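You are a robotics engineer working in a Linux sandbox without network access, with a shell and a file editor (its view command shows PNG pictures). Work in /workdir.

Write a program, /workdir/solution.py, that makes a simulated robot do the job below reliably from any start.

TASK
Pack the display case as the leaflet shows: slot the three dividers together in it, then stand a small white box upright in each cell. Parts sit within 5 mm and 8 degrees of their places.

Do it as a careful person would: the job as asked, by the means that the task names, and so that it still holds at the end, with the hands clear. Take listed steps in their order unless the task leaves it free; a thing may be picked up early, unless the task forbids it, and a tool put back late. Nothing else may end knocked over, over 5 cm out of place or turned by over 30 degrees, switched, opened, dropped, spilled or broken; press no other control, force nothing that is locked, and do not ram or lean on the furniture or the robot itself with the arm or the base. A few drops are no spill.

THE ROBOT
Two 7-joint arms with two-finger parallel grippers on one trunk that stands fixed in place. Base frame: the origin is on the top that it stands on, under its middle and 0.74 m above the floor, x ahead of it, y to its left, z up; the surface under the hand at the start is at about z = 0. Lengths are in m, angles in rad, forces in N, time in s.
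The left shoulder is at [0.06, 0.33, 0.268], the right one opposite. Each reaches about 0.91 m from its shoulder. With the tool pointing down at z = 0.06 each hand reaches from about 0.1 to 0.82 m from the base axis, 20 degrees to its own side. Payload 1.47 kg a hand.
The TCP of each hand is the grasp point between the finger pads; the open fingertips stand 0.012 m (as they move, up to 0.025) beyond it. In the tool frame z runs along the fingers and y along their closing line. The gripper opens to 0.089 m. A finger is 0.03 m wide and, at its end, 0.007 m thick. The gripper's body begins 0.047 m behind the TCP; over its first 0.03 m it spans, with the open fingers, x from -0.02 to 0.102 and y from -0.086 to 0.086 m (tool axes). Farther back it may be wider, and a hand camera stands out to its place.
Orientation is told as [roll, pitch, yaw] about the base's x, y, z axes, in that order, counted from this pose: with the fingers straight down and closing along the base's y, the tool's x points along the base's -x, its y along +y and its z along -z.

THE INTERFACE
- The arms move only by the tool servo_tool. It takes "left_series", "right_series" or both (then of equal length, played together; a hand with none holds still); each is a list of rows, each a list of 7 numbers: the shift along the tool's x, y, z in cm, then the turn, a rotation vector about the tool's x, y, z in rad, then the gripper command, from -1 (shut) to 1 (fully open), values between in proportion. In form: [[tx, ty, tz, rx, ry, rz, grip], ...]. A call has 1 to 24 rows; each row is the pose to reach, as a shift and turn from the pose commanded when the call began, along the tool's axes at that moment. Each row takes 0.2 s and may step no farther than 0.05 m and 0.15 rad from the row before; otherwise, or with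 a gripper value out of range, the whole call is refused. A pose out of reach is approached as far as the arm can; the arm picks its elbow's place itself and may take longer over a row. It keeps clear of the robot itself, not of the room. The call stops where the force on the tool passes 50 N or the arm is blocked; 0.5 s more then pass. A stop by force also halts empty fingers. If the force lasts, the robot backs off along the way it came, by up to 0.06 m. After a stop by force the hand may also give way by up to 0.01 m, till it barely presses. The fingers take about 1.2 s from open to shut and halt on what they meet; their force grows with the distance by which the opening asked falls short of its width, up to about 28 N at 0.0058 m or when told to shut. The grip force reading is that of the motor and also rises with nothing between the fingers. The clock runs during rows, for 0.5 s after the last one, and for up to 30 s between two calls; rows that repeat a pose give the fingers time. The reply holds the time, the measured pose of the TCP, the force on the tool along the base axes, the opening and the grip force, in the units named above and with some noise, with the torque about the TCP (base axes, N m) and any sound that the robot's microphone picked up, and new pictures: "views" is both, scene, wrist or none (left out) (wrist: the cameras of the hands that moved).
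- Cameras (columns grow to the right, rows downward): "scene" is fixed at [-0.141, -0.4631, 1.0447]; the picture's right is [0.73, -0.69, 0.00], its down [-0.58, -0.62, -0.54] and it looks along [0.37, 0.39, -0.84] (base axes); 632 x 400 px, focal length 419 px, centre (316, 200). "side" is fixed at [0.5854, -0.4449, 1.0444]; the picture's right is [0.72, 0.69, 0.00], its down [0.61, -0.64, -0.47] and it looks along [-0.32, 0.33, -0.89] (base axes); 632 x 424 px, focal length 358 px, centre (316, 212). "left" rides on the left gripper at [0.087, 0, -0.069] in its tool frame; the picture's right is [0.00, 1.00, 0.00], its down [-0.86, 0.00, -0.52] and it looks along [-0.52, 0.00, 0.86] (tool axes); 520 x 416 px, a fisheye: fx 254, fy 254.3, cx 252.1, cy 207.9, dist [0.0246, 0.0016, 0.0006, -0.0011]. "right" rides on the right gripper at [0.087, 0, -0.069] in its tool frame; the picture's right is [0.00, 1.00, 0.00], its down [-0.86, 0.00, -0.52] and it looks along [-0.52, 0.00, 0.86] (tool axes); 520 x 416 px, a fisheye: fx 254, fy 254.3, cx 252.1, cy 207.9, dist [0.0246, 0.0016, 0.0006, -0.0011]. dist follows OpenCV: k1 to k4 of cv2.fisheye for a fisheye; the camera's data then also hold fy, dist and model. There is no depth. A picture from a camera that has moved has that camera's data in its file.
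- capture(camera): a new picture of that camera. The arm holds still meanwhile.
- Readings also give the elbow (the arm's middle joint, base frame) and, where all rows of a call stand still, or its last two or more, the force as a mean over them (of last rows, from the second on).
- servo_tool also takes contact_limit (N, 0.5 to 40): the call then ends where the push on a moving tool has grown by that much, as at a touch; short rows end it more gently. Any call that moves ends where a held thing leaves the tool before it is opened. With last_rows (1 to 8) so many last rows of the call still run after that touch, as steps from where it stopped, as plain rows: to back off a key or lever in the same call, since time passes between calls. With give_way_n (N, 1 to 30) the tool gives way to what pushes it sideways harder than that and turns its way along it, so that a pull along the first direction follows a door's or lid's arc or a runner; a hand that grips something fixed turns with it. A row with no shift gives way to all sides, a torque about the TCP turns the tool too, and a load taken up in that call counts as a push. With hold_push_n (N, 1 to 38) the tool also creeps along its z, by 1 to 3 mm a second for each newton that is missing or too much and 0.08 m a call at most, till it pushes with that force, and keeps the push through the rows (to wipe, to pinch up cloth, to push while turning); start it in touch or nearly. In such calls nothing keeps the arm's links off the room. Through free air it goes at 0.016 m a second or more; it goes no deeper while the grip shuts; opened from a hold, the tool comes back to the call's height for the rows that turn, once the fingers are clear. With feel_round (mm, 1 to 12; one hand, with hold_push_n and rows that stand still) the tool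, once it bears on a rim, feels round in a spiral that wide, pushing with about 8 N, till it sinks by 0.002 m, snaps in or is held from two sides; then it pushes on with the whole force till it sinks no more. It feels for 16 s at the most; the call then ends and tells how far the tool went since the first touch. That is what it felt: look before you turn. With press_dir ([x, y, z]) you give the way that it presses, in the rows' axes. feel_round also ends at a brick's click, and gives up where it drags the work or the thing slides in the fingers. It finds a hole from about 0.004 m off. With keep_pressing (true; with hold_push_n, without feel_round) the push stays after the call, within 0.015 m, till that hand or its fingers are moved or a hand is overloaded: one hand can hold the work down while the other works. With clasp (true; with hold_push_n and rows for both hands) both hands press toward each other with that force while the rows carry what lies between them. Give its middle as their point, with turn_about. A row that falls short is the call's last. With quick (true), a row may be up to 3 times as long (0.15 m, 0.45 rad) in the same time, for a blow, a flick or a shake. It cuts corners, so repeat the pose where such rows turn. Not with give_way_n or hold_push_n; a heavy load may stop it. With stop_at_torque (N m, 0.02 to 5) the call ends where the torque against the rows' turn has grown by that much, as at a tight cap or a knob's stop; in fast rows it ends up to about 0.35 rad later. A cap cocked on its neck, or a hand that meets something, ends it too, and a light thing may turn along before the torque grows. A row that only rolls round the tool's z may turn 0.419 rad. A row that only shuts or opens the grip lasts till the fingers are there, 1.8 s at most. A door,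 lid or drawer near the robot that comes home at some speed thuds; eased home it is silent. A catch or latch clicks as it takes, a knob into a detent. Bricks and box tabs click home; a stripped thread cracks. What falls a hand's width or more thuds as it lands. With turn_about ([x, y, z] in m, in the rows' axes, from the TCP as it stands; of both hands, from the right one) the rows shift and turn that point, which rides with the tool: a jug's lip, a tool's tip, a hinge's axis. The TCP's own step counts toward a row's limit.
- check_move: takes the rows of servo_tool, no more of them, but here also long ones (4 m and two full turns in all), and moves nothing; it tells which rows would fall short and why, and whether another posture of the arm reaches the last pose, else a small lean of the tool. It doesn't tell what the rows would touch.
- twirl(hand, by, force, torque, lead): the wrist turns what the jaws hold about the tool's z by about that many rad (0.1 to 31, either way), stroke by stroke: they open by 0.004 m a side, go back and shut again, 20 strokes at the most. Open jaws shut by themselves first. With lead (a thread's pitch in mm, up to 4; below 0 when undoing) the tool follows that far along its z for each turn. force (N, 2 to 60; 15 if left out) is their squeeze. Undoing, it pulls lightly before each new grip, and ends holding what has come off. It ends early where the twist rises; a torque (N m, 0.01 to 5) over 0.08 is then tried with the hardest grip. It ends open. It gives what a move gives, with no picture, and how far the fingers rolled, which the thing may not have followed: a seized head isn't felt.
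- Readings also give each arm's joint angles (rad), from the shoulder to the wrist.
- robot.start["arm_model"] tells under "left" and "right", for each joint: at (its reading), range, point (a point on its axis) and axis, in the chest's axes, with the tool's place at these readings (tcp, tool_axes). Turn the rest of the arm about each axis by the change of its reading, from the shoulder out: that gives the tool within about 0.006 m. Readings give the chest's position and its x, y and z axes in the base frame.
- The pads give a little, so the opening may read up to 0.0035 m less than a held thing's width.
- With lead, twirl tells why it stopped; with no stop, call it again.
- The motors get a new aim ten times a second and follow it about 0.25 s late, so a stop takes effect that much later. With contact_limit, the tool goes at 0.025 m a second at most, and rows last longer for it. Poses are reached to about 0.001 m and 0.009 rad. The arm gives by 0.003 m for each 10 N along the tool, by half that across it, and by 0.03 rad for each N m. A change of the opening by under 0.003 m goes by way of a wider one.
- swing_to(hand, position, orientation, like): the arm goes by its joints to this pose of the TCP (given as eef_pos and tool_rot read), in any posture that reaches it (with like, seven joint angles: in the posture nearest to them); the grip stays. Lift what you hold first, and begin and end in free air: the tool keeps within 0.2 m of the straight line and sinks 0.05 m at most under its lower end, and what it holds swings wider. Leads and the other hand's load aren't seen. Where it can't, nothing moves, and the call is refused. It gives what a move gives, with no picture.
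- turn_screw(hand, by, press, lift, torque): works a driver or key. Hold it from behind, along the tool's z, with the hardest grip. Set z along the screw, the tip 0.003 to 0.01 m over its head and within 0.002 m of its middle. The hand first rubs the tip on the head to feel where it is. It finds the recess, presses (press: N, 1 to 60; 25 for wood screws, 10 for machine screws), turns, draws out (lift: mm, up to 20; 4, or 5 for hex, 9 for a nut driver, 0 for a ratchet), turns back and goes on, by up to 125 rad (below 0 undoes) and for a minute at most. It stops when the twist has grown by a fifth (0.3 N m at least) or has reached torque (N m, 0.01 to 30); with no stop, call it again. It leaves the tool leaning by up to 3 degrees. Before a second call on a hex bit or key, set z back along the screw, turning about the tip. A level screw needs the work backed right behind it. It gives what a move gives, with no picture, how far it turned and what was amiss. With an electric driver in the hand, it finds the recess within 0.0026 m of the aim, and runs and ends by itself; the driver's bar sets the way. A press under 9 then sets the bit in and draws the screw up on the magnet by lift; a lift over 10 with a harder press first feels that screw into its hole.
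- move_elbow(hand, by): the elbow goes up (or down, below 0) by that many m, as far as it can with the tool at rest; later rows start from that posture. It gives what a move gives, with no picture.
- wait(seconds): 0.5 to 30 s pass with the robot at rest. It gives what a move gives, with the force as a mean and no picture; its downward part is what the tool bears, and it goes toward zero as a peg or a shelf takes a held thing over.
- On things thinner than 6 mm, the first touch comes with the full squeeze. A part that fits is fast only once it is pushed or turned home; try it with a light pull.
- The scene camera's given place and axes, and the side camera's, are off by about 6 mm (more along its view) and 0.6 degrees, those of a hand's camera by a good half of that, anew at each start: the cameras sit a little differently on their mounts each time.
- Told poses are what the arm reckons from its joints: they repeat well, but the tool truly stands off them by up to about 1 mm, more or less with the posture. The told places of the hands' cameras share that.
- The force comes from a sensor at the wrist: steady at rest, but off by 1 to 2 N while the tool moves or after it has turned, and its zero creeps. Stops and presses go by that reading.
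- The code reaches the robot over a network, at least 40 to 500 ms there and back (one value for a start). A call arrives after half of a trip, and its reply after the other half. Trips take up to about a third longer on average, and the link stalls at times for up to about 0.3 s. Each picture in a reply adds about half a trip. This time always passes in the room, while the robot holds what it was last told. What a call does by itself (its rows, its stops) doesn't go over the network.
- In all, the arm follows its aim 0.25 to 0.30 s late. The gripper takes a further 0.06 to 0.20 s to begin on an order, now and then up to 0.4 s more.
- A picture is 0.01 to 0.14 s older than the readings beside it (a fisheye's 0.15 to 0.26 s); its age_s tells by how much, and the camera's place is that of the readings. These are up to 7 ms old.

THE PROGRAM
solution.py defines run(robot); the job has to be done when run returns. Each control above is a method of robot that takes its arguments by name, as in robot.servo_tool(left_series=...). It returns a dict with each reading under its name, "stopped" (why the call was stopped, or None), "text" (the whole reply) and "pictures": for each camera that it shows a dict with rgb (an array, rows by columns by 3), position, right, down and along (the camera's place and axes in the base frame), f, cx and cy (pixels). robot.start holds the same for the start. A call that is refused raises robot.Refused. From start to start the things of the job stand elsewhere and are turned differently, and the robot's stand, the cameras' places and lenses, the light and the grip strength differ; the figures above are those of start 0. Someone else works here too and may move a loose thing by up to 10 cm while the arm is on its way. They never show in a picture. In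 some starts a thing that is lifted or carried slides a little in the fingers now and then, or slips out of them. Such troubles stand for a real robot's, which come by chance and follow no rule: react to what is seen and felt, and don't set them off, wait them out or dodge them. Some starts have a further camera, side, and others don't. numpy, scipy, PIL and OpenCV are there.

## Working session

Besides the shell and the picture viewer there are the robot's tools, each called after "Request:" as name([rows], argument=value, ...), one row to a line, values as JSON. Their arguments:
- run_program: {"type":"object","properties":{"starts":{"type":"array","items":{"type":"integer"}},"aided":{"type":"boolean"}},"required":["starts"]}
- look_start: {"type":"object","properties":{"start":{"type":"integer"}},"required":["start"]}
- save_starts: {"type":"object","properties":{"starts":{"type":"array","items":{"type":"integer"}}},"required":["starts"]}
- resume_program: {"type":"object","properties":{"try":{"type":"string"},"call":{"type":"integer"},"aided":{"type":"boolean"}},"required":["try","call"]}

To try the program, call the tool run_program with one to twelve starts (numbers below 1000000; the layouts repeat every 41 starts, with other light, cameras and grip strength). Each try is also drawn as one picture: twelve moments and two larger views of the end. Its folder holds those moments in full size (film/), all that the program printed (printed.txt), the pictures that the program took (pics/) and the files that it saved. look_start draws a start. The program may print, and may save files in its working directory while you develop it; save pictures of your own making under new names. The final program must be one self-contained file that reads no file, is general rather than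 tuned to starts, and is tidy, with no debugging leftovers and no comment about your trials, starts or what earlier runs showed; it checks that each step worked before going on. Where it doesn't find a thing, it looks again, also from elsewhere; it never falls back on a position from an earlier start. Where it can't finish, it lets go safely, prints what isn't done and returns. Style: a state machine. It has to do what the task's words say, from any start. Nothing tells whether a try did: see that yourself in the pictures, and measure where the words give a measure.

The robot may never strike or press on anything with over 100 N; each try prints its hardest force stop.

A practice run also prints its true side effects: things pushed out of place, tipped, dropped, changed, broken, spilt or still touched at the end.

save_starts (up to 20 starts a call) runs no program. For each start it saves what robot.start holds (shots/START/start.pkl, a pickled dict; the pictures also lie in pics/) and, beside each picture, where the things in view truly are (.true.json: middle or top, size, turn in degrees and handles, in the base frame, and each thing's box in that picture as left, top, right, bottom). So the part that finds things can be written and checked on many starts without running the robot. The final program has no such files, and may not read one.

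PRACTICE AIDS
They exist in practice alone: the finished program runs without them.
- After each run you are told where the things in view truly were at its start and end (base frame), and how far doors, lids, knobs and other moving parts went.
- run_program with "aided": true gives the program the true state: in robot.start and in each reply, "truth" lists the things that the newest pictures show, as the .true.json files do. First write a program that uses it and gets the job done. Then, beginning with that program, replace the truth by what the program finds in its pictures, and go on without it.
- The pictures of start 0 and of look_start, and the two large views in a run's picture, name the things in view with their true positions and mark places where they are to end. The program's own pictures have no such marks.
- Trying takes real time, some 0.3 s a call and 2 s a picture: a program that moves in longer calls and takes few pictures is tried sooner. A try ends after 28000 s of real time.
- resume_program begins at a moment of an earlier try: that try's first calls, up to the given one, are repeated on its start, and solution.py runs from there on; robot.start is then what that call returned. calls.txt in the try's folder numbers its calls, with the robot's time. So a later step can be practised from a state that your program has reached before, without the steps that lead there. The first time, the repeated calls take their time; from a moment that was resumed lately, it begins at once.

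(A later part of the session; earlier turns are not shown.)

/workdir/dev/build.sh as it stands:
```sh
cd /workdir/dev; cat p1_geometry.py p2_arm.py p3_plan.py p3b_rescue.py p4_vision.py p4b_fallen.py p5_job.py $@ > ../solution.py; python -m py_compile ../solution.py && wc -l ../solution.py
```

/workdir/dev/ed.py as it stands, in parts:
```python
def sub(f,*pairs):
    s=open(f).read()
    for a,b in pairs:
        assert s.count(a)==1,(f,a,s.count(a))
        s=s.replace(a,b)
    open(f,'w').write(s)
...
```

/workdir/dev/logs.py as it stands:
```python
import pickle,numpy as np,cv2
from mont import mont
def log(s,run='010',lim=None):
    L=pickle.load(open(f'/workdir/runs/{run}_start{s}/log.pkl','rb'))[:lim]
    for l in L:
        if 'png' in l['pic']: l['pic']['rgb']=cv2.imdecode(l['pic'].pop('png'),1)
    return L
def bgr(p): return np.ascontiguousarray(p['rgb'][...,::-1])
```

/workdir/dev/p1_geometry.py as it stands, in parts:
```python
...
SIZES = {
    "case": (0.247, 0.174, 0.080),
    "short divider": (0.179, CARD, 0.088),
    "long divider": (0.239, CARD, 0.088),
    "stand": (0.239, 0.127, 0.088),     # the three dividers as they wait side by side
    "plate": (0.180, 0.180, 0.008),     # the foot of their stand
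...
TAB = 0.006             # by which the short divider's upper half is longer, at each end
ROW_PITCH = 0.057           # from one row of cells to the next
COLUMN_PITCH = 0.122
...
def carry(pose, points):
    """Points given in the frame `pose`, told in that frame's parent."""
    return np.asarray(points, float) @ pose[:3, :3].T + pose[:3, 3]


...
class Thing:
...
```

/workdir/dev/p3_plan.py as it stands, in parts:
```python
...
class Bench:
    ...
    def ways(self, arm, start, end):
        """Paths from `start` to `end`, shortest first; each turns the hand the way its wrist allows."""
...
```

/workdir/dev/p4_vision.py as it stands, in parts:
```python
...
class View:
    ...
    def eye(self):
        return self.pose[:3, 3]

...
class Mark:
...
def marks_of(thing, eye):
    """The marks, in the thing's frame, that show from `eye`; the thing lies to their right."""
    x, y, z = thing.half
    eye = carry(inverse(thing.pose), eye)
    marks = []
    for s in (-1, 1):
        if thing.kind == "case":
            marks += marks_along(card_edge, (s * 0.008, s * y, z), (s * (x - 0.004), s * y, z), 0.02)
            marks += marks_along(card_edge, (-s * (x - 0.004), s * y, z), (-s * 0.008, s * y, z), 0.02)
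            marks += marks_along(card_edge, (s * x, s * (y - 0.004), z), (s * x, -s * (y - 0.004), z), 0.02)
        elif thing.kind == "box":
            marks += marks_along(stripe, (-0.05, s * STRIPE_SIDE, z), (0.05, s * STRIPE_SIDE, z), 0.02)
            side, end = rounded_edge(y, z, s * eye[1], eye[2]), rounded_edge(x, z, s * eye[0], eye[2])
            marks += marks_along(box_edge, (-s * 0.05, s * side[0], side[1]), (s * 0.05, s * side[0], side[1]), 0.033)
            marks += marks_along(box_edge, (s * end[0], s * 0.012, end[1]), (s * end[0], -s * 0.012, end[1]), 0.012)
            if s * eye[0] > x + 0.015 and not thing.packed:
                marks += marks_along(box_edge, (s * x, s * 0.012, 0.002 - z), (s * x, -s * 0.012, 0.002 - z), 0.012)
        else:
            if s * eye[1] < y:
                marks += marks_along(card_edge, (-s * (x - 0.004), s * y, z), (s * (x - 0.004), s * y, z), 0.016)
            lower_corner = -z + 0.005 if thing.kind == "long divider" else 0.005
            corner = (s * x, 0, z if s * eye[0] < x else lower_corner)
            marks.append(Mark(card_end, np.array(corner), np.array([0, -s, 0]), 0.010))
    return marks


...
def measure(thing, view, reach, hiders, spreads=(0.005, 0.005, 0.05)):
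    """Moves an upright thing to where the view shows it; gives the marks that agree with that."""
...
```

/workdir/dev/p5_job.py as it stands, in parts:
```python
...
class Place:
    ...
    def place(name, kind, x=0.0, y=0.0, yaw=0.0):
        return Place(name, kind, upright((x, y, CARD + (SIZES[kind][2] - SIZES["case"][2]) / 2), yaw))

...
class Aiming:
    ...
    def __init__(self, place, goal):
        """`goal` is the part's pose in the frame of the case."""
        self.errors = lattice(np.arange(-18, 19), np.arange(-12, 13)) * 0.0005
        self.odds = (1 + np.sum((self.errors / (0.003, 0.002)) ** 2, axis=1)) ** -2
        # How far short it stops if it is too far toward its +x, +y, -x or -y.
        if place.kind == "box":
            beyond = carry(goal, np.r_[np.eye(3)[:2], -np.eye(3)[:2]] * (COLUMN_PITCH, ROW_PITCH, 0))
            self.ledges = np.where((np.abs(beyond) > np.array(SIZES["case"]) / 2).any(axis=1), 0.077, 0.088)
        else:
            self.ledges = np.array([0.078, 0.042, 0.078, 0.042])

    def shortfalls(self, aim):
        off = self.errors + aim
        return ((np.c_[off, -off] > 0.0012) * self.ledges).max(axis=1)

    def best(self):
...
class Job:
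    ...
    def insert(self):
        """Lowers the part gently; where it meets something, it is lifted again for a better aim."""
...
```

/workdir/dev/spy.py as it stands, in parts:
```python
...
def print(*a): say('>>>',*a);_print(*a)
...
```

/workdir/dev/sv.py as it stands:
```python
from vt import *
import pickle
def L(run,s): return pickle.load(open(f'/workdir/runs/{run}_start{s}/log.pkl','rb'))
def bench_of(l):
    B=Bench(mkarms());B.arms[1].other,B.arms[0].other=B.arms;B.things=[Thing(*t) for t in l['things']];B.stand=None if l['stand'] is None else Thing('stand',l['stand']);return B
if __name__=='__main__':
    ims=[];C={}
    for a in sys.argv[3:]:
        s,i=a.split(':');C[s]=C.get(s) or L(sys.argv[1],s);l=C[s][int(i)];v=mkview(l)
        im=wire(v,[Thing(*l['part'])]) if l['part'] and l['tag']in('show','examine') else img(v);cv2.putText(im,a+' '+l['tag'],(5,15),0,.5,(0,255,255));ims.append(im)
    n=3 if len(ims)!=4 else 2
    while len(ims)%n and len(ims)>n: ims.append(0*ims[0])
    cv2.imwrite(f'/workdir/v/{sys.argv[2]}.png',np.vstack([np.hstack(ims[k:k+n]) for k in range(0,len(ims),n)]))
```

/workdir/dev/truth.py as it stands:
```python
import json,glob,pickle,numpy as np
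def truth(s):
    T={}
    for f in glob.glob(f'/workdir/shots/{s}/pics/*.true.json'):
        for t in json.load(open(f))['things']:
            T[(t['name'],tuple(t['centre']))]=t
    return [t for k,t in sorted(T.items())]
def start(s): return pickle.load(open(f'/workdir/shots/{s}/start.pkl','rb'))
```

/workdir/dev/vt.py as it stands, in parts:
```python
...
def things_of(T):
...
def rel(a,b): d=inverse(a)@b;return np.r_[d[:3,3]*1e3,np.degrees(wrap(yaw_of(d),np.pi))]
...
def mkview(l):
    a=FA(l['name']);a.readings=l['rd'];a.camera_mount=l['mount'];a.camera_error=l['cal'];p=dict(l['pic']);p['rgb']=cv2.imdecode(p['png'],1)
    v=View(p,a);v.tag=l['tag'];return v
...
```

```bash
cd /workdir/dev; sed -n 1,52p p5_job.py; sed -n 143,520p p5_job.py
```

```text
# ------------------------------------------------------------------------------ the job

SURVEYS = ([(angle, 0.36, 0.42, 0.3) for angle in (1.1, 0.45, -0.2, -0.85)],
           [(angle, 0.27, 0.44, 0.1) for angle in (1.5, 0.7, -0.1, -0.9)],
           [(angle, 0.42, 0.46, 0.5) for angle in (0.9, 0.4, -0.1, -0.6)])
# Turn of the hand, its lean, the camera's distance, and the point of the case that it looks at.
CALIBRATION_VIEWS = ((-1.9, 0, 0.20, (0, 0)), (-0.9, 0.4, 0.25, (0.04, 0)), (0, 0, 0.19, (-0.04, 0)),
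                     (0.9, -0.15, 0.30, (0, 0)), (1.9, 0.15, 0.21, (0, 0)))
ROUND_VIEWS = ((-1.5, -0.2), (0, 0.75), (1.5, -0.2), (0, -0.2), (-0.9, 0.65), (0.9, 0.65), (0, 0.3), (-1.5, 0.1),
               (1.5, 0.1), (0, 1.0))
CAMERA_SPREADS = np.array([0.003, 0.003, 0.005, 0.007, 0.007, 0.007, 0.003])
LOOKOUT_HEIGHT = 0.23   # clear of a box that has landed on top of the dividers
SHOWING_HEIGHT = 0.30
TOUCH = 4               # N
INSERTION_FORCE = 7     # N
STROKE_FORCE = 8        # N
LEAST_RATING = 0.3      # of a part that is seen from near by
MOST_MISSES = 8
MOST_RESCUES = 16      # till the next part is packed
MOST_SETBACKS = 30
MOST_STEPS = 500


@dataclass(eq=False)
class Place:
    """Where a part belongs; `pose` is in the frame of the case, whose y points away from the robot."""
    name: str
    kind: str
    pose: np.ndarray
    part: Thing = None


def packing_order():
    def place(name, kind, x=0.0, y=0.0, yaw=0.0):
        return Place(name, kind, upright((x, y, CARD + (SIZES[kind][2] - SIZES["case"][2]) / 2), yaw))

    rows = {"far": ROW_PITCH, "near": -ROW_PITCH, "middle": 0}
    columns = {"left": -COLUMN_PITCH / 2, "right": COLUMN_PITCH / 2}
    return ([place("the short divider", "short divider", yaw=np.pi / 2)]
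            + [place(f"the {row} long divider", "long divider", y=rows[row] / 2) for row in ("far", "near")]
            + [place(f"the {row} {column} box", "box", columns[column], rows[row]) for row in rows for column in columns])


def sits_at(part, pose, proud):
    """Whether the part is at `pose`, either end first, or up to `proud` above it."""
    offset = inverse(pose) @ part.pose
    askew = max(tilt_of(offset), abs(wrap(yaw_of(offset), np.pi)))
    return np.linalg.norm(offset[:2, 3]) < 0.007 and -0.004 < offset[2, 3] < proud and askew < 0.1


            if not views or calibrate(views, self.bench.case, self.bench.things, CAMERA_SPREADS) < 80:
                raise Setback(f"the {arm.name} camera does not show the rim of the case well enough")
        self.calibrated = True
        return self.find_parts

    def find_parts(self):
        things = self.bench.things
        if not self.bench.stand:
            for _, self.bench.stand in find("stand", self.views, things, 1, 0.45):
                things += [Thing(kind, self.bench.stand.pose @ frame((0, y, 0))) for kind, y in STAND_SLOTS]
        for kind in PARTS:
            if kind in self.missing and (self.bench.stand or kind == "box"):
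                things += [thing for _, thing in find(kind, self.views, things, self.missing.count(kind))]
        return self.find_fallen if self.missing and self.part else self.take_stock

    def take_stock(self):
        return self.survey if self.missing and self.surveys < len(SURVEYS) else self.choose

    # states: fetching a part

    def choose(self):
        """Picks the part and the grasp for the next place, so that the later places can be served as well."""
        places = [place for place in self.places if not place.part]
        if not places:
            return self.inspect
        self.place = places[0]
        loose = self.bench.all(self.place.kind, packed=False)
        if not loose:
            return self.survey if self.surveys < len(SURVEYS) else self.finish
        parts = [part for part in loose if not part.astray]
        self.transfer = parts and self.best_transfer(parts, places)
        for self.part in loose:
            if self.part.astray and not (self.transfer and self.part in self.put_off):
                return self.examine
        if not self.transfer:
            self.barred.clear()
            raise Setback(f"no arm can bring {self.place.name}")
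        self.part = self.transfer.part
        return self.approach

    def approach(self):
        transfer, part = self.transfer, self.part
        self.use(transfer.arm)
        self.barred.add(transfer.key)
        self.arm.asked_opening = approach_opening(part)
        if not self.travel(self.arm, lifted(part, part.pose) @ transfer.grasp):
            return self.choose
        self.spot_part(0.012)
        return self.grip if self.rehearse() else self.choose

    def grip(self):
        arm, part, grasp = self.arm, self.part, self.transfer.grasp
        arm.move(shifted(part.pose @ grasp, 0.05 * UP))
        self.spot_part(0.005 if part.kind == "box" else 0.008)
        if not arm.move(shifted(part.pose @ grasp, 0.04 * UP), part.pose @ grasp, step=0.005, contact_limit=5):
            raise Setback(f"the fingers did not get down round the {part.kind}")
        arm.settle(part.pose @ grasp)
        arm.set_opening(0)
        view = arm.look()
        arm.hold = Hold(part, inverse(upright(part.middle, yaw_of(view.tool @ inverse(grasp)))) @ view.tool)
        self.check_grip()
        arm.hold.watch(view)
        self.barred.discard(self.transfer.key)
        return self.lift

    def lift(self):
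        self.raise_part()
        self.check_hold()
        return self.bring

    def bring(self):
        if not self.travel(self.arm, lifted(self.part, self.transfer.goal) @ self.arm.hold.grasp):
            self.check_grip()
            self.barred |= {self.arm, self.transfer.key}
            raise Setback(f"the {self.arm.name} arm finds no way to carry the {self.part.kind}")
        self.aiming, self.misses = Aiming(self.place, inverse(self.bench.case.pose) @ self.transfer.goal), 0
        return self.align if self.transfer.packs else self.set_down

    def set_down(self):
        """Stands the held box on the bench, for another grasp."""
        self.check_grip()
        self.let_go(self.arm)
        self.part.pose = self.transfer.goal
        return self.examine if self.part.astray else self.choose

    # states: packing it

    def align(self):
        """Holds the part level just above its place."""
        self.check_hold()
        self.arm.move(self.hovering(self.transfer.goal) @ self.arm.hold.grasp, step=0.015)
        self.check_hold()
        return self.insert

    def insert(self):
        """Lowers the part gently; where it meets something, it is lifted again for a better aim."""
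        arm, aim = self.arm, self.aiming.best()
        goal = self.transfer.goal @ frame((*aim, 0))
        stages = [self.hovering(goal), shifted(goal, 0.094 * UP), shifted(goal, 0.05 * UP)]
        if self.part.kind == "box" and self.misses:
            stages[1:2] = self.corner_first(goal)
        for stage in stages:
            if not arm.move(stage @ arm.hold.grasp, step=0.003, contact_limit=INSERTION_FORCE):
                break
            arm.settle(stage @ arm.hold.grasp)
        else:
            seat = goal @ arm.hold.grasp
            arm.move(shifted(seat, self.last_height(seat) * UP), step=0.003, contact_limit=INSERTION_FORCE)
        self.check_grip()
        if self.part.kind == "box" and self.part.middle[2] - goal[2, 3] < 0.05:
            return self.release
        self.check_hold()
        shortfall = self.part.middle[2] - goal[2, 3]
        if shortfall < 0.03:
            return self.release
        only_a_leaning_divider = self.part.kind == "box" and not self.misses and shortfall > 0.083
        if not only_a_leaning_divider:
            self.aiming.learn(aim, shortfall)
        self.misses += 1
        arm.move(at_height(arm.aim, (self.hovering(goal) @ arm.hold.grasp)[2, 3]), step=0.01)
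        if self.misses == MOST_MISSES:
            raise Setback(f"{self.place.name} does not go in")
        return self.insert

    def release(self):
        self.arm.set_opening(self.arm.opening + 0.011)
        self.arm.hold = None
        return self.press

    def press(self):
        """Pushes the part home with the shut fingers, and feels how high its top then stands."""
        arm, part, goal = self.arm, self.part, self.transfer.goal
        touch = goal @ frame((0, 0.0035, 0)) @ self.transfer.grasp
        tips = carry(touch, lattice((-FINGER_WIDTH / 2, FINGER_WIDTH / 2), [0], [fingertip(0)]))
        touch = shifted(touch, (goal[2, 3] + part.half[2] - tips[:, 2].min()) * UP)
        above = shifted(touch, (max(0, part.middle[2] - goal[2, 3]) + 0.008) * UP)
        arm.move(at_height(arm.aim, above[2, 3] + 0.004), step=0.01)
        arm.set_opening(0)
        if arm.opening < 0.001:
            arm.move(above, shifted(touch, -0.007 * UP), step=0.002, contact_limit=INSERTION_FORCE)
        excess = arm.pose[2, 3] - touch[2, 3]
        if abs(excess) > 0.003:
            raise Setback(f"the top of {self.place.name} is {1000 * excess:.0f} mm off its height")
        part.pose, part.packed, part.astray, self.place.part = goal, True, False, part
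        self.barred.clear()
        self.surveys = self.rescues = 0
        arm.withdraw()
        return self.choose

    def inspect(self):
        """Looks whether each box shows its striped top in its cell; one that does not is felt again."""
        self.arm.asked_opening = FULL_OPENING
        views = self.look_round(self.bench.case.middle + 0.08 * UP, 2, 0.22)
        for self.place in self.places:
            self.part = self.place.part
            if self.part.kind == "box" and self.place not in self.doubted:
                if sum(mark.response is stripe for view in views for mark, _ in sight(view, self.part, 0.005, [])) < 6:
                    self.doubted.add(self.place)
                    self.part.packed, self.place.part = False, None
                    return self.revisit
        return self.finish

    def revisit(self):
        """Takes a hand over a part that seems to be in its place, to press it."""
        part = self.part
        ways = [(arm, grasp, cost) for arm in self.arms for grasp, cost in grasps(part, PICKING_OFFSETS)]
        self.transfer = self.bench.cheapest_transfer(part, self.goal_of(self.place), ways, self.barred)
        if self.transfer:
            self.use(self.transfer.arm)
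            self.barred.add(self.transfer.key)
            if self.travel(self.arm, lifted(part, self.transfer.goal) @ self.transfer.grasp):
                return self.press
        raise Setback(f"no hand gets over {self.place.name}")

    # states: finding a lost part

    def recover(self):
        """Gets the hands clear. A part that is still held is measured anew, any other is looked for."""
        self.arm.come_to_rest()
        for arm in self.arms:
            if not arm.holds:
                self.let_go(arm)
        if self.arm.holds:
            self.raise_part()
            return self.remeasure_case if self.misses == MOST_MISSES else self.regrasp
        if not self.calibrated:
            return self.survey
        return self.search if self.part in self.bench.things and not self.part.packed else self.take_stock

    def search(self):
        """Looks from high up at where the part was last known."""
        hand = self.arm.pose[:2, 3]
        back = (self.part.middle[:2] - hand) / 2
        target = np.r_[hand + unit(back) * min(np.linalg.norm(back), 0.12), 0.03]
        self.arm.asked_opening = FULL_OPENING
        self.bench.things.remove(self.part)
        self.views, self.surveys = self.look_round(target, 3, 0.40), 0
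        return self.find_fallen

    def find_fallen(self):
        """Seeks a missing part, however it lies, in the latest views."""
        if self.part in self.bench.things or self.part.kind not in self.missing:
            self.part = Thing(self.missing[0], np.eye(4))
        found = [self.finder(self.part, pair).search() for pair in zip(self.views, self.views[1:])]
        pose, rating = max(found, key=lambda result: result[1], default=(None, 0))
        if rating < LEAST_RATING / 2:
            return self.take_stock
        self.part.pose, self.part.astray = pose, True
        self.bench.things.append(self.part)
        return self.examine

    def examine(self):
        """Measures from near by how the part lies."""
        part, views = self.part, []
        for arm in sorted(self.arms, key=lambda arm: np.linalg.norm(arm.shoulder - part.middle) - 0.15 * (arm is self.arm)):
            if len(views) < 3:
                self.use(arm)
                arm.asked_opening = FULL_OPENING
                views += self.look_round(part.middle, *((6, 0.26) if part in self.doubted else (4, 0.30)))
        expected, rating = part.pose, 0
        if views:
            part.pose, rating = self.finder(part, views).search()
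            if apart(expected, part.pose)[0] < 0.08 and self.remeasure_neighbours(views):
                part.pose, rating = self.finder(part, views).search()
        if rating < LEAST_RATING:
            self.bench.things.remove(part)
            return self.take_stock
        return self.judge if apart(expected, part.pose)[0] < 0.08 else self.examine

    def judge(self):
        """Tells a part that has landed in a place, or stands as it should, from one that has to be rescued."""
        part, vacant = self.part, [place for place in self.places if not place.part]
        for self.place in vacant:
            if self.place.kind == part.kind and sits_at(part, self.goal_of(self.place), 0.02):
                return self.revisit
        self.place = vacant[0]
        stood = standing(part.kind, (*part.middle[:2], yaw_of(part.pose))).pose
        if sits_at(part, stood, 0.004) and self.bench.case.distance(part.middle) > 0:
            part.pose, part.astray = stood, False
        if self.missing and self.surveys < len(SURVEYS):
            return self.find_fallen
        return self.rescue if part.astray and part.kind == self.place.kind else self.choose

    # states: getting a fallen part back

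    def rescue(self):
        """Takes the part as it lies if a hand can; else tips it up or drags it to where there is room."""
        part, plans = self.part, Rescue(self.bench, self.part)
        self.rescues += 1
        self.remedy = plans.seizure(part.pose, self.barred)
        if self.remedy:
            return self.seize
        in_the_way = self.bench.case.distance(carry(part.pose, part.skin()) * (1, 1, 0.1)).min() < 0
        if not in_the_way and part not in self.put_off:
            self.put_off.add(part)
            if any(not other.astray for other in self.bench.all(part.kind, packed=False)):
                return self.choose
        self.remedy = (plans.tipping(part.pose, self.barred) or plans.drag(self.barred)
                       or plans.tipping(part.pose, self.barred, hands=1) or plans.drag(self.barred, anywhere=True))
        if self.remedy:
            return self.tip_up if isinstance(self.remedy, Tipping) else self.drag
        if not self.barred and part in self.doubted:
            print(f"No hand can get at the fallen {part.kind}.")
            return self.finish
        self.barred.clear()
        self.doubted.add(part)
        return self.examine

    def seize(self):
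        way, part = self.remedy, self.part
        self.use(way.arm)
        self.barred.add(way.key)
        if not self.come_down(self.arm, part.pose @ way.reach, way.opening):
            return self.rescue
        if way.first:
            self.straddle(way.first)
        self.arm.set_opening(0)
        deeper = (inverse(part.pose @ way.grasp) @ self.arm.pose)[2, 3]
        self.arm.hold = Hold(part, backed_off(way.grasp, -deeper))
        return self.lift_out

    def lift_out(self):
        self.check_grip()
        self.use(self.arm)
        for rise in (0.025, 0.075):
            self.arm.move(shifted(self.arm.aim, rise * UP), step=0.005, contact_limit=15)
            self.check_grip()
        self.raise_part()
        return self.regrasp

    def tip_up(self):
        """Raises one end of a lying box; a box that only slides holds the fingers back instead of pushing them on."""
        way = self.remedy
        self.barred.add(way.key)
        back, _, up = self.stroke(way.arm, *way.stroke()) @ way.hinge[:3, :3]
        if up < 2 or back > 0.15 * up:
            raise Setback("the box has not risen")
        self.part.pose = way.outcome(self.part.pose, RAISED)
        return self.push_upright if way.grasp is None else self.catch

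    def catch(self):
        """The other hand takes the raised end, lightly as long as the first one presses on the box."""
        part, grasp, presser, self.arm = self.part, self.remedy.grasp, self.arm, self.arm.other
        if not self.come_down(self.arm, part.pose @ grasp, FULL_OPENING):
            raise Setback(f"the {self.arm.name} arm does not get to the raised box")
        self.arm.set_opening(width_in(part, grasp) - 0.001)
        presser.withdraw()
        self.arm.set_opening(0)
        self.arm.hold = Hold(part, grasp)
        return self.lift_out

    def push_upright(self):
        """With no second hand in reach: pushes the foot of the raised box under it."""
        self.arm.move(shifted(self.arm.aim, -FOLLOW_THROUGH * UP), step=0.004, contact_limit=STROKE_FORCE)
        self.arm.withdraw()
        return self.examine

    def drag(self):
        arm, start, end = self.remedy
        self.barred.add(spot_of(self.part.pose))
        self.stroke(arm, start, end)
        arm.withdraw()
        self.part.pose = shifted(self.part.pose, (end - start)[:3, 3])
        return self.examine

    def regrasp(self):
        """Gets a known grasp: a divider is measured in the hand, a box stood down as upright as can be."""
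        if self.part.kind != "box":
            return self.show
        self.use(self.arm)
        self.part.astray, grasp = True, self.arm.hold.grasp
        for turn in map(quarter_turn, (0, 1, -1, 2)):
            self.transfer = slant_of(turn @ grasp) < MOST_SLANT and self.relay(self.part, [(self.arm, grasp, 0)], turn)
            if self.transfer:
                return self.bring
        return self.lay_aside

    def show(self):
        """Holds the divider up to the other hand's camera, to measure how it sits in the fingers."""
        arm, part, hold = self.arm, self.part, self.arm.hold
        self.step_aside(arm.other)
        pose = tool_pose((0, 0, 0), 0.5 * arm.side) @ inverse(hold.grasp)
        self.present([shifted(pose, (x, 0.03 * arm.side, SHOWING_HEIGHT) - pose[:3, 3]) for x in (0.33, 0.27, 0.39)])
        arm.other.asked_opening = FULL_OPENING
        views = []
        for distance, turn in itertools.product((0.23, 0.28), (0.9, 0.05, 0.5)):
            pose = view_pose(part.middle, -arm.side * (np.pi / 2 - turn), -0.85, distance)
            if len(views) < 2 and self.travel(arm.other, pose):
                views.append(arm.other.look())
        self.check_grip()
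        if views:
            pose, rating = self.finder(part, views).refine(arm.pose @ hold.possible_poses())
            if rating > LEAST_RATING:
                hold.correct(inverse(arm.pose) @ pose)
        self.transfer = arm not in self.barred and suits_packing(part, hold.grasp) and self.onward(arm, hold.grasp)
        return self.level if self.transfer else self.hand_over

    def hand_over(self):
        """The other hand takes the divider by its top."""
        giver, taker, part = self.arm, self.arm.other, self.part
        plans, given = Rescue(self.bench, part), giver.hold.grasp
        options = sorted(plans.takeovers(given), key=lambda option: option[1] + 10 * (not self.onward(taker, option[0])))
        for taken, _ in options:
            pose = plans.meeting(giver, given, taken)
            if pose is not None:
                break
        else:
            return self.lay_aside
        self.step_aside(taker)
        self.present([pose])
        taker.asked_opening = approach_opening(part)
        waiting = backed_off(part.pose @ taken, STANDOFF)
        if not self.travel(taker, waiting):
            return self.lay_aside
        if taker.move(part.pose @ taken, step=0.004, contact_limit=TOUCH):
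            taker.set_opening(0)
        if not taker.grips(width_in(part, taken)):
            taker.set_opening(approach_opening(part))
```

```bash
cd /workdir/dev; sed -n 520,824p p5_job.py; cat t_k1.py t_k2.py
```

```text
            taker.set_opening(approach_opening(part))
            taker.move(waiting, step=0.01)
            raise Setback(f"the {taker.name} hand did not get hold of the {part.kind}")
        self.arm, taker.hold, giver.hold = taker, Hold(part, taken), None
        self.barred -= {giver, taker}
        giver.set_opening(giver.opening + 0.016)
        giver.move(backed_off(giver.aim, STANDOFF), step=0.008)
        self.check_grip()
        return self.show

    def level(self):
        """Turns the divider upright and takes note of its pattern, as after an ordinary grip."""
        self.use(self.arm)
        self.check_grip()
        self.present([upright(self.part.middle, yaw_of(self.part.pose))])
        self.arm.hold.watch(self.arm.look())
        return self.bring

    def lay_aside(self):
        """Puts down a part that cannot be passed on, to take it in another way."""
        self.put_down()
        return self.search

    def remeasure_case(self):
        """The free hand looks whether the case has moved."""
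        self.misses = 0
        self.step_aside(self.arm)
        self.check_grip()
        self.arm.other.asked_opening = FULL_OPENING
        views, case = self.look_at_case(self.arm.other), self.bench.case
        hiders = [thing for thing in self.bench.things if thing is not case]
        trials = [copy.copy(case), *(thing for _, thing in find("case", views, [], 1, 0.2))]
        if views:
            change = max(trials, key=lambda trial: calibrate(views, trial, hiders, 0 * CAMERA_SPREADS)).pose @ inverse(case.pose)
            for thing in self.bench.packing:
                thing.pose = change @ thing.pose
        return self.regrasp

    def finish(self):
        """The last state: lets go, clears the hands away and tells what is not done."""
        try:
            if self.arm.holds:
                self.put_down()
            for arm in self.arms:
                self.let_go(arm)
            for arm in self.arms:
                self.park(arm)
        except (Setback, self.robot.Refused) as setback:
            print(f"Setback: {setback}")
        undone = [place.name for place in self.places if not place.part]
        print("Not in place: " + ", ".join(undone) + "." if undone else "The case is packed.")

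    # moves

    def use(self, arm):
        """One arm works; the other waits behind the bench's edge."""
        self.park(arm.other)
        self.arm = arm

    def park(self, arm):
        if arm.parked:
            return
        if arm.other.parked and not arm.may_swing(arm.aim):
            self.travel(arm, arm.gate_to(arm.aim))
        if not arm.may_swing(arm.aim):
            self.step_aside(arm)
        if not self.travel(arm, arm.parking):
            raise Setback(f"the {arm.name} arm cannot get out of the way")

    def step_aside(self, arm):
        if not arm.parked:
            self.travel(arm, arm.aside)

    def travel(self, arm, end):
        """Takes the hand, with what it holds, to `end` by a clear way; tells whether it got there."""
        if not np.isfinite(arm.strain(end)):
            return False
        if not arm.hold and arm.may_swing(arm.aim) and arm.may_swing(end) and arm.swing(end):
            return True
        if arm.parked:
            arm.swing(arm.gate_to(end) if arm.other.parked else arm.aside)
        path = next(filter(arm.can_follow, self.routes(arm, arm.aim, end, arm.hold)), None)
        if path is None or not arm.move(*path, step=0.048):
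            return False
        if not arm.hold and arm.other.parked and np.abs(arm.elbow_up(end) - arm.joints).max() > 0.35:
            arm.swing(end)
        return True

    def routes(self, arm, start, end, hold):
        """A few clear paths for the hand with what it holds."""
        if hold:
            routes = self.bench.routes(arm, start, end, hold.width, load_balls(hold.part, hold.grasp), [hold.part])
        else:
            routes = self.bench.routes(arm, start, end, max(arm.opening, arm.asked_opening))
        return itertools.islice(routes, 10)

    def rehearse(self):
        """Asks the robot whether it can make the whole transfer, before anything is touched."""
        part, grasp, goal = self.part, self.transfer.grasp, self.transfer.goal
        high = lifted(part, part.pose) @ grasp
        return any(self.arm.can_follow([part.pose @ grasp, high, *path, goal @ grasp])
                   for path in self.routes(self.arm, high, lifted(part, goal) @ grasp, Hold(part, grasp)))

    def come_down(self, arm, pose, opening):
        """Feels the way down to `pose`; tells whether the arm has a way there at all."""
        high, *lower = way_in(pose)
        arm.asked_opening = opening
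        if not (self.travel(arm, high) and arm.can_follow(lower)):
            return False
        arm.set_opening(opening)
        if not arm.move(*lower, step=0.004, contact_limit=TOUCH):
            raise Setback(f"the {arm.name} hand met something on its way to the {self.part.kind}")
        arm.settle(pose)
        return True

    def stroke(self, arm, start, end):
        """Presses the shut fingers on the part and takes them from `start` to `end`; gives the force on them there."""
        self.use(arm)
        if not self.come_down(arm, shifted(start, 0.008 * UP), 0):
            raise Setback(f"the {arm.name} arm does not get to the {self.part.kind}")
        unloaded = arm.reading("force")
        if arm.move(shifted(start, -0.015 * UP), step=0.001, contact_limit=2):
            raise Setback(f"the {self.part.kind} is not under the fingers")
        end = at_height(end, arm.aim[2, 3])
        arm.move(end, step=max(0.0015, apart(arm.aim, end)[0] / 23.5), hold_push_n=STROKE_FORCE)
        arm.aim = arm.pose
        return arm.reading("force") - unloaded

    def straddle(self, first):
        """Gets the open fingers round a flat divider, which barely fits: one nudges it, then the other comes down."""
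        arm = self.arm
        arm.move(backed_off(arm.aim, -0.005), step=0.001, contact_limit=2)
        arm.move(backed_off(arm.aim, 0.0004))
        arm.move(arm.aim @ frame((0, -first * 0.011, 0)), step=0.0015, contact_limit=TOUCH)
        unrolled = turned_about((0, first * FULL_OPENING / 2, fingertip(FULL_OPENING)), (-first * SPAN_ROLL, 0, 0))
        arm.move(backed_off(arm.aim @ unrolled, 0.003), step=0.004, contact_limit=TOUCH)
        arm.move(backed_off(arm.aim, -0.016), step=0.001, contact_limit=2)

    def raise_part(self):
        """Lifts the held part straight up to the height at which it is carried."""
        arm = self.arm
        arm.move(shifted(arm.aim, 0.03 * UP), step=0.012)
        self.check_grip()
        high = lifted(self.part, self.part.pose) @ arm.hold.grasp
        if high[2, 3] > arm.aim[2, 3]:
            arm.move(at_height(arm.aim, high[2, 3]))

    def present(self, poses):
        """Takes the held part to the first of the poses that the arm gets to."""
        arrived = any(self.arm.holds and self.travel(self.arm, pose @ self.arm.hold.grasp) for pose in poses)
        self.check_grip()
        if not arrived:
            self.put_down()
            raise Setback(f"the {self.arm.name} arm cannot hold the {self.part.kind} up")

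    def put_down(self):
        """Sets the held part down on a free spot, or else on what is below it."""
        arm = self.arm
        self.step_aside(arm.other)
        pose = arm.pose @ inverse(arm.hold.grasp)
        slant = inverse(upright(pose[:3, 3], yaw_of(pose))) @ pose
        for place, turn in itertools.product(self.bench.free_places(self.part)[:60:3], (np.eye(4), HALF_TURN)):
            if self.travel(arm, lifted(self.part, place @ turn @ slant) @ arm.hold.grasp):
                break
        self.part.pose = arm.pose @ inverse(arm.hold.grasp)
        self.let_go(arm)

    @staticmethod
    def let_go(arm):
        """Lowers what is in the fingers till it rests on something, opens them and draws the hand clear."""
        arm.set_opening(arm.asked_opening)
        if arm.opening > arm.asked_opening + 0.0012:
            arm.move(at_height(arm.aim, 0), step=0.004, contact_limit=TOUCH)
            arm.set_opening(arm.opening + 0.012)
        arm.hold = None
        arm.withdraw()

    def look_round(self, target, count, distance):
        """Up to `count` views of `target` from different sides."""
        arm, views = self.arm, []
        for turn, lean in ROUND_VIEWS:
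            if len(views) < count:
                views += self.look_from(arm, view_pose(target, arm.azimuth(target) + turn, lean, distance), LOOKOUT_HEIGHT)
        return views

    def look_at_case(self, arm):
        case, views = self.bench.case, []
        for turn, lean, distance, spot in CALIBRATION_VIEWS:
            target = carry(case.pose, (*spot, case.half[2]))
            views += self.look_from(arm, view_pose(target, arm.azimuth(target) + turn, lean, distance), HAND_FLOOR)
        return views

    def look_from(self, arm, pose, floor):
        return [arm.look()] if self.travel(arm, at_height(pose, max(pose[2, 3], floor))) else []

    # checks and measurements

    def check_grip(self):
        arm = self.arm
        if not arm.holds:
            raise Setback(f"the {self.part.kind} is not in the fingers, which stand {1000 * arm.opening:.0f} mm apart")
        self.part.pose = arm.pose @ inverse(arm.hold.grasp)

    def check_hold(self):
        """Takes a picture and finds in it how the part sits in the fingers."""
        view = self.arm.look()
        if self.arm.holds and self.arm.hold.update(view) < 0.4:
            raise Setback(f"the {self.part.kind} has slid in the fingers")
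        self.check_grip()

    def spot_part(self, reach):
        """Measures the waiting part from above."""
        part = copy.copy(self.part)
        marks = measure(part, self.arm.look(), reach, [thing for thing in self.bench.things if thing is not self.part])
        if len(marks) < 7 or (part.kind == "box" and not any(mark.along[1] for mark in marks)):
            raise Setback(f"the {part.kind} is not where it was")
        self.part.pose = part.pose

    def remeasure_neighbours(self, views):
        """Looks whether the part has pushed the stand or other loose parts as it fell, and tells if so."""
        skin, stand, pushed = carry(self.part.pose, self.part.skin()), self.bench.stand, False
        if stand and stand.distance(skin).min() < 0.07:
            score, plate = home_in("plate", place_of(stand), views, [], 0.007, 14)
            if score > max(0.6, likeness("plate", place_of(stand)[None], views, [])[0] + 0.25):
                stand.pose, pushed = at_height(plate.pose, stand.middle[2]), True
        for other in [thing for thing in self.bench.things if thing.kind in PARTS and not thing.packed]:
            if other is not self.part and other.distance(skin).min() < 0.07:
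                finder = self.finder(other, views)
                near, anywhere = finder.polish(other.pose[None]), finder.search()
                pose, rating = anywhere if anywhere[1] > max(near[1] + 0.15, LEAST_RATING) else near
                if rating < LEAST_RATING / 3:
                    self.bench.things.remove(other)
                    pushed = True
                elif not sits_at(other, pose, 0.004):
                    other.pose, other.astray, pushed = pose, True, True
        return pushed

    def finder(self, part, views):
        return Finder(part.kind, views, self.bench.solids([part]), self.bench.case)

    # plans

    @property
    def missing(self):
        """The kind of each part whose whereabouts are not known."""
        needed = [place.kind for place in self.places]
        return [kind for kind in PARTS for _ in range(needed.count(kind) - len(self.bench.all(kind)))]

    def goal_of(self, place):
        return self.bench.case.pose @ place.pose

    def onward(self, arm, grasp):
        """The transfer that takes the part to its place in this grasp, or None."""
        return self.bench.cheapest_transfer(self.part, self.goal_of(self.place), [(arm, grasp, 0)], ())

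    def best_transfer(self, parts, places):
        """A transfer for the first of the places; failing that, one that stands a box elsewhere."""
        pickups = {part: self.bench.pickups(part, part.pose) for part in parts}
        options = [[self.bench.cheapest_transfer(part, self.goal_of(place), pickups[part], self.barred) for part in parts]
                   for place in places[:len(parts)]]
        costs = np.array([[option.cost if option else 100 for option in row] for row in options], float)
        costs[0] *= 1.5
        relays = (self.relay(part, pickups[part], np.eye(4)) for part in parts if part.kind == "box" and pickups[part])
        return options[0][linear_sum_assignment(costs)[1][0]] or next(filter(None, relays), None)

    def relay(self, box, pickups, turn):
        """A transfer that stands the box, turned from upright by `turn`, where it can be fetched again."""
        bench, options = self.bench, []
        for rank, place in enumerate(bench.free_places(box)[:240:3]):
            transfer = len(options) < 4 and bench.cheapest_transfer(box, place @ turn, pickups, self.barred)
            sequel = transfer and self.sequel(box, place @ turn)
            if sequel:
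                options.append((transfer.cost + sequel.cost + 0.05 * rank, transfer))
        return min(options, key=first_of, default=(0, None))[1]

    def sequel(self, box, pose):
        """How a box that stands at `pose` gets to its place, or at least nearer to upright; or None."""
        quarter_turns = round(tilt_of(pose) / (np.pi / 2))
        if not quarter_turns:
            return self.bench.cheapest_transfer(box, self.goal_of(self.place), self.bench.pickups(box, pose), ())
        way = Rescue(self.bench, box).seizure(pose, ())
        return way if way and regrasps_after(box, way.grasp) < quarter_turns else None

    def hovering(self, goal):
        """The part's pose over `goal`, clear of all that is in the case."""
        top = max(thing.middle[2] + thing.half[2] for thing in self.bench.packing)
        return at_height(goal, max(top, 0.091) + 0.012 + self.part.half[2])

    def corner_first(self, goal):
        """Poses by which a box enters with the corner by the short divider, and so parts the long ones."""
        x, _, z = self.part.half
        inward = np.sign((self.bench.case.middle - goal[:3, 3]) @ goal[:3, 0])
        tipped = goal @ turned_about((inward * x, 0, 0.005 - z), (0, inward * 0.11, 0))
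        return [shifted(tipped, 0.094 * UP), shifted(tipped, 0.080 * UP), shifted(goal, 0.080 * UP)]

    def last_height(self, seat):
        """How far above `seat` the way down ends: the fingers do not fit in beside a packed box."""
        fingers = placed_balls(seat, hand_balls(2 * self.part.half[1]))
        beside = [box for box in self.bench.all("box", packed=True) if (box.distance(fingers[:, :3]) < fingers[:, 3]).any()]
        lowest = (fingers[:, 2] - fingers[:, 3]).min()
        return max([box.middle[2] + box.half[2] + 0.001 - lowest for box in beside], default=-0.004)


def run(robot):
    Job(robot).run()
from sv import *
for s in sys.argv[2:]:
    Lg=L(sys.argv[1],s);o=[]
    for i,l in enumerate(Lg):
        if l['tag']=='grip' and Lg[i-1]['tag']=='grip' and l['truth']:
            k,P=l['part'];T=[t for m in Lg[i-2:i] for t in things_of(m['truth']) if t.kind==k];t=min(T,key=lambda t:np.linalg.norm(t.middle-P[:3,3]));o.append(k[0]+'%.1f'%rel(t.pose,P)[0])
    c=[t for l in Lg[8:16] for t in things_of(l['truth']) if t.kind=='case'][0];C=[t[1] for t in Lg[20]['things'] if t[0]=='case'][0]
    print(s,'case',((C[:3,3]-c.middle)*1e3).round(1),*o)
from sv import *
Lg=L(sys.argv[1],sys.argv[2]);ims=[]
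for i,reach in zip(map(int,sys.argv[3:]),(.012,.008)):
    l=Lg[i];v=mkview(l);p=Thing(*l['part']);t=min([t for t in things_of(l['truth']) if t.kind==p.kind],key=lambda t:np.linalg.norm(t.middle-p.middle));e0=rel(t.pose,p.pose)
    ims.append(show(v,p,reach,[Thing(*t) for t in l['things']],k=2));print(i,l['tag'],e0,rel(t.pose,p.pose))
cv2.imwrite('/workdir/v/k2.png',np.hstack(ims))
```

```bash
cd /workdir/dev; mkdir -p bak8; cp p*.py bak8/; cat > /tmp/e.py <<'EOF'
import sys; sys.path.insert(0,'/workdir/dev')
from ed import *
sub('p5_job.py',
('''        # How far short it stops if it is too far toward its +x, +y, -x or -y.
        if place.kind == "box":
            beyond = carry(goal, np.r_[np.eye(3)[:2], -np.eye(3)[:2]] * (COLUMN_PITCH, ROW_PITCH, 0))
            self.ledges = np.where((np.abs(beyond) > np.array(SIZES["case"]) / 2).any(axis=1), 0.077, 0.088)
        else:
            self.ledges = np.array([0.078, 0.042, 0.078, 0.042])

    def shortfalls(self, aim):
        off = self.errors + aim
        return ((np.c_[off, -off] > 0.0012) * self.ledges).max(axis=1)
''','''        # How far short it stops if it is too far toward its +x, +y, -x or -y, and if it is off in two of these ways.
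        if place.kind == "box":
            beyond = carry(goal, np.r_[np.eye(3)[:2], -np.eye(3)[:2]] * (COLUMN_PITCH, ROW_PITCH, 0))
            outside = (np.abs(beyond) > np.array(SIZES["case"]) / 2).any(axis=1)
            self.ledges, self.corner = np.where(outside, 0.077, 0.088), 0.077
        elif place.kind == "long divider":
            self.ledges, self.corner = np.tile((0.077, 0.044), 2), 0.088
        else:
            self.ledges, self.corner = np.tile((0.045, 0.033), 2), 0.077

    def shortfalls(self, aim):
        off = self.errors + aim
        too_far = np.c_[off, -off] > 0.0012
        return np.maximum((too_far * self.ledges).max(axis=1), (too_far.sum(axis=1) > 1) * self.corner)
'''),
('''        if shortfall < 0.03:''','''        if shortfall < 0.026:'''))
sub('p4_vision.py',
('''            lower_corner = -z + 0.005 if thing.kind == "long divider" else 0.005
            corner = (s * x, 0, z if s * eye[0] < x else lower_corner)
            marks.append(Mark(card_end, np.array(corner), np.array([0, -s, 0]), 0.010))
''','''            corners = [(x, z), (x, 0.005), (x - TAB * (thing.kind == "short divider"), 0.005 - z)]
            out, up = max(corners, key=lambda corner: (corner[0] - s * eye[0]) / (eye[2] - corner[1]))
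            marks.append(Mark(card_end, np.array([s * out, 0, up]), np.array([0, -s, 0]), 0.010))
'''))
EOF
python /tmp/e.py; sh build.sh spy.py; cat sv.py; export OMP_NUM_THREADS=1; python t_k2.py 034 47 18 19; python t_k2.py 034 63 18 19
```

```text
2578 ../solution.py
from vt import *
import pickle
def L(run,s): return pickle.load(open(f'/workdir/runs/{run}_start{s}/log.pkl','rb'))
def bench_of(l):
    B=Bench(mkarms());B.arms[1].other,B.arms[0].other=B.arms;B.things=[Thing(*t) for t in l['things']];B.stand=None if l['stand'] is None else Thing('stand',l['stand']);return B
if __name__=='__main__':
    ims=[];C={}
    for a in sys.argv[3:]:
        s,i=a.split(':');C[s]=C.get(s) or L(sys.argv[1],s);l=C[s][int(i)];v=mkview(l)
        im=wire(v,[Thing(*l['part'])]) if l['part'] and l['tag']in('show','examine') else img(v);cv2.putText(im,a+' '+l['tag'],(5,15),0,.5,(0,255,255));ims.append(im)
    n=3 if len(ims)!=4 else 2
    while len(ims)%n and len(ims)>n: ims.append(0*ims[0])
    cv2.imwrite(f'/workdir/v/{sys.argv[2]}.png',np.vstack([np.hstack(ims[k:k+n]) for k in range(0,len(ims),n)]))
18 approach [-0.58  1.09  0.   -0.34] [-0.58  1.09  0.   -0.34]
19 grip [ 1.89  1.55  0.   -0.16] [ 1.89  1.55  0.   -0.16]
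18 approach [-0.46 -0.03  0.    0.09] [-0.46 -0.03  0.    0.09]
19 grip [0.83 0.31 0.   0.19] [0.83 0.31 0.   0.19]
```

```bash
cd /workdir/dev; cat vt.py | head -60; cat > t_k3.py <<'EOF'
from sv import *
# re-measure divider picks offline with the current code
for s in sys.argv[2:]:
    Lg=L(sys.argv[1],s);o=[]
    for i,l in enumerate(Lg):
        if l['tag']=='approach' and i+1<len(Lg) and Lg[i+1]['tag']=='grip' and l['truth'] and l['part'][0]!='box':
            p=Thing(*l['part']);T=[t for m in Lg[i:i+2] for t in things_of(m['truth']) if t.kind==p.kind]
            t=min(T,key=lambda t:np.linalg.norm(t.middle-p.middle))
            hid=[Thing(*x) for x in l['things'] if np.linalg.norm(x[1][:3,3]-p.middle)>1e-6]
            r=[]
            for m,reach in ((l,.012),(Lg[i+1],.008)):
                mk=measure(p,mkview(m),reach,hid);r.append('%.1f/%d'%(rel(t.pose,p.pose)[0],sum(x.response is card_end for x in mk)))
            o.append(p.kind[0]+':'+'>'.join(r))
    print(s,*o)
EOF
OMP_NUM_THREADS=1 python t_k3.py 034 42 49 68 96 92 94 63 102 47 87 98 106
```

```text
import sys,time,os
exec(''.join(open(f'/workdir/dev/{p}.py').read() for p in('p1_geometry','p2_arm','p3_plan','p3b_rescue','p4_vision','p4b_fallen')))
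from logs import log,bgr,mont
from truth import truth
np.set_printoptions(precision=2,suppress=True,linewidth=200)
_A={}
class FA(Arm):
    def __init__(s,name,oth=None):
        if not _A: _A.update({a.name:a for a in mkarms()})
        s.__dict__.update(_A[name].__dict__);s.robot=None;s.camera_error=np.zeros(7);s._o=oth;s.other=oth or FA('left' if name=='right' else 'right',s)
    def reading(s,w): return np.array((s._o or s).readings[f"{s.name}_{w}"])
def things_of(T):
    out=[]
    for t in T:
        k={'display case':'case','small white box':'box'}.get(t['name'],t['name'])
        if k not in SIZES: continue
        c=list(t['centre'])
        if k=='box' and abs(c[2]-.058)<.0011: c[2]=.0575
        P=upright(c,np.radians(t['yaw']))
        if k=='leaflet': P=P@frame((0,-0.023,0),(-LEAFLET_LEAN,0,0))
        out.append(Thing(k,P)); out[-1].tilt=t['tilt']
    return out
def views(s,run='010'):
    A={h:FA(h) for h in('left','right')};V=[]
    for l in log(s,run):
        if l['name'] not in A: continue
        a=A[l['name']];a.readings=l['rd'];a.camera_mount=l.get('mount',inverse(a.pose)@camera_pose(l['pic']));v=View(l['pic'],a);v.tag=l['tag'];v.truth=things_of(l['truth'] or []);v.rd=l['rd'];v.opening=a.opening;V.append(v)
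    return A,V
def img(v): return np.ascontiguousarray((v.rgb[...,::-1]-4).astype(np.uint8))
def draw(v,things,im=None,col=(0,255,0),k=1):
    im=img(v) if im is None else im
    for t in things:
        x,y,z=t.half
        loop=[(-x,-y,z),(x,-y,z),(x,y,z),(-x,y,z),(-x,-y,z)] if t.kind!='leaflet' else [(-x,0,z),(x,0,z),(x,0,-z),(-x,0,-z),(-x,0,z)]
        P=np.concatenate([np.linspace(a,b,8) for a,b in zip(loop,loop[1:])])
        cv2.polylines(im,[(((v.pixels(carry(t.pose,P))+.5)*k-.5)*16).astype(np.int32)],False,col,1,cv2.LINE_AA,4)
    return im
S=(18,0,29,6,22,8,33,2)
def views2(s,run,lim=None):
    """views with the calibration, things and grasp that the program had"""
    V=[];L=log(s,run,lim);cal={}
    for l in L: cal[l['name']]=l['cal']
    for i,l in enumerate(L):
        a=FA(l['name']);a.readings=l['rd'];a.camera_mount=l['mount'];a.camera_error=cal[l['name']]
        v=View(l['pic'],a);v.i=i;v.tag=l['tag'];v.truth=things_of(l['truth'] or []);v.rd=l['rd'];v.opening=a.opening
        v.things=[Thing(*t) for t in l['things']];v.part=l['part'] and Thing(*l['part']);v.grasp=l['grasp'];V.append(v)
    return V
def near(v,kind,p):
    c=[t for t in v.truth if t.kind==kind]
    return min(c,key=lambda t:np.linalg.norm(t.middle-p)) if c else None
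def rel(a,b): d=inverse(a)@b;return np.r_[d[:3,3]*1e3,np.degrees(wrap(yaw_of(d),np.pi))]
def show(v,thing,reach,hid,k=2,crop=None):
    im=cv2.resize(img(v),None,fx=k,fy=k,interpolation=cv2.INTER_CUBIC)
    S_=sight(v,thing,reach,hid)
    for (m,p),e in zip(S_,misses(v,thing.pose,S_)):
        cv2.circle(im,tuple((((p+.5)*k-.5)*16).astype(int).tolist()),40,(0,160,0) if abs(e)<1 else (0,0,255),-1,cv2.LINE_AA,4)
    return im if crop is None else im[crop[1]*k:crop[3]*k,crop[0]*k:crop[2]*k]
def mkview(l):
    a=FA(l['name']);a.readings=l['rd'];a.camera_mount=l['mount'];a.camera_error=l['cal'];p=dict(l['pic']);p['rgb']=cv2.imdecode(p['png'],1)
    v=View(p,a);v.tag=l['tag'];return v
42 s:-0.2/2>-0.4/1 l:0.1/1>0.1/2 l:0.3/2>-0.1/1
49 s:0.1/1>0.0/2 l:-0.3/1>-0.1/1 l:-0.3/1>-0.3/1
68 s:0.3/2>0.2/1 l:-0.6/2>-0.2/2 l:0.3/1>0.8/1
96 s:-0.8/2>-0.4/1 l:-0.1/1>-0.4/2 l:0.2/2>0.3/2
92 s:0.3/2>0.1/1 l:1.0/2>0.2/1 l:-0.2/2>-0.3/1
94 s:-0.5/1>-0.3/1 l:-0.2/1>0.3/1 l:-0.5/1>-0.3/1
63 s:0.8/1>-0.4/2 l:-0.1/2>0.9/1 l:-0.8/1>-0.1/1
102 s:0.1/1>0.4/2 l:-0.2/1>0.4/2 l:-0.1/2>0.4/1
47 s:-0.9/2>-1.2/1 l:-0.7/1>-0.6/1 l:-0.6/1>-0.3/1
87 s:-0.2/1>0.3/1 l:0.6/1>0.2/1 l:0.5/1>0.4/1
98 s:-0.2/2>-0.3/1 l:0.2/1>0.3/1 l:0.1/1>-0.2/1
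106 s:-0.3/2>-0.4/1 l:0.4/1>-0.3/2 l:0.4/2>0.5/1
```

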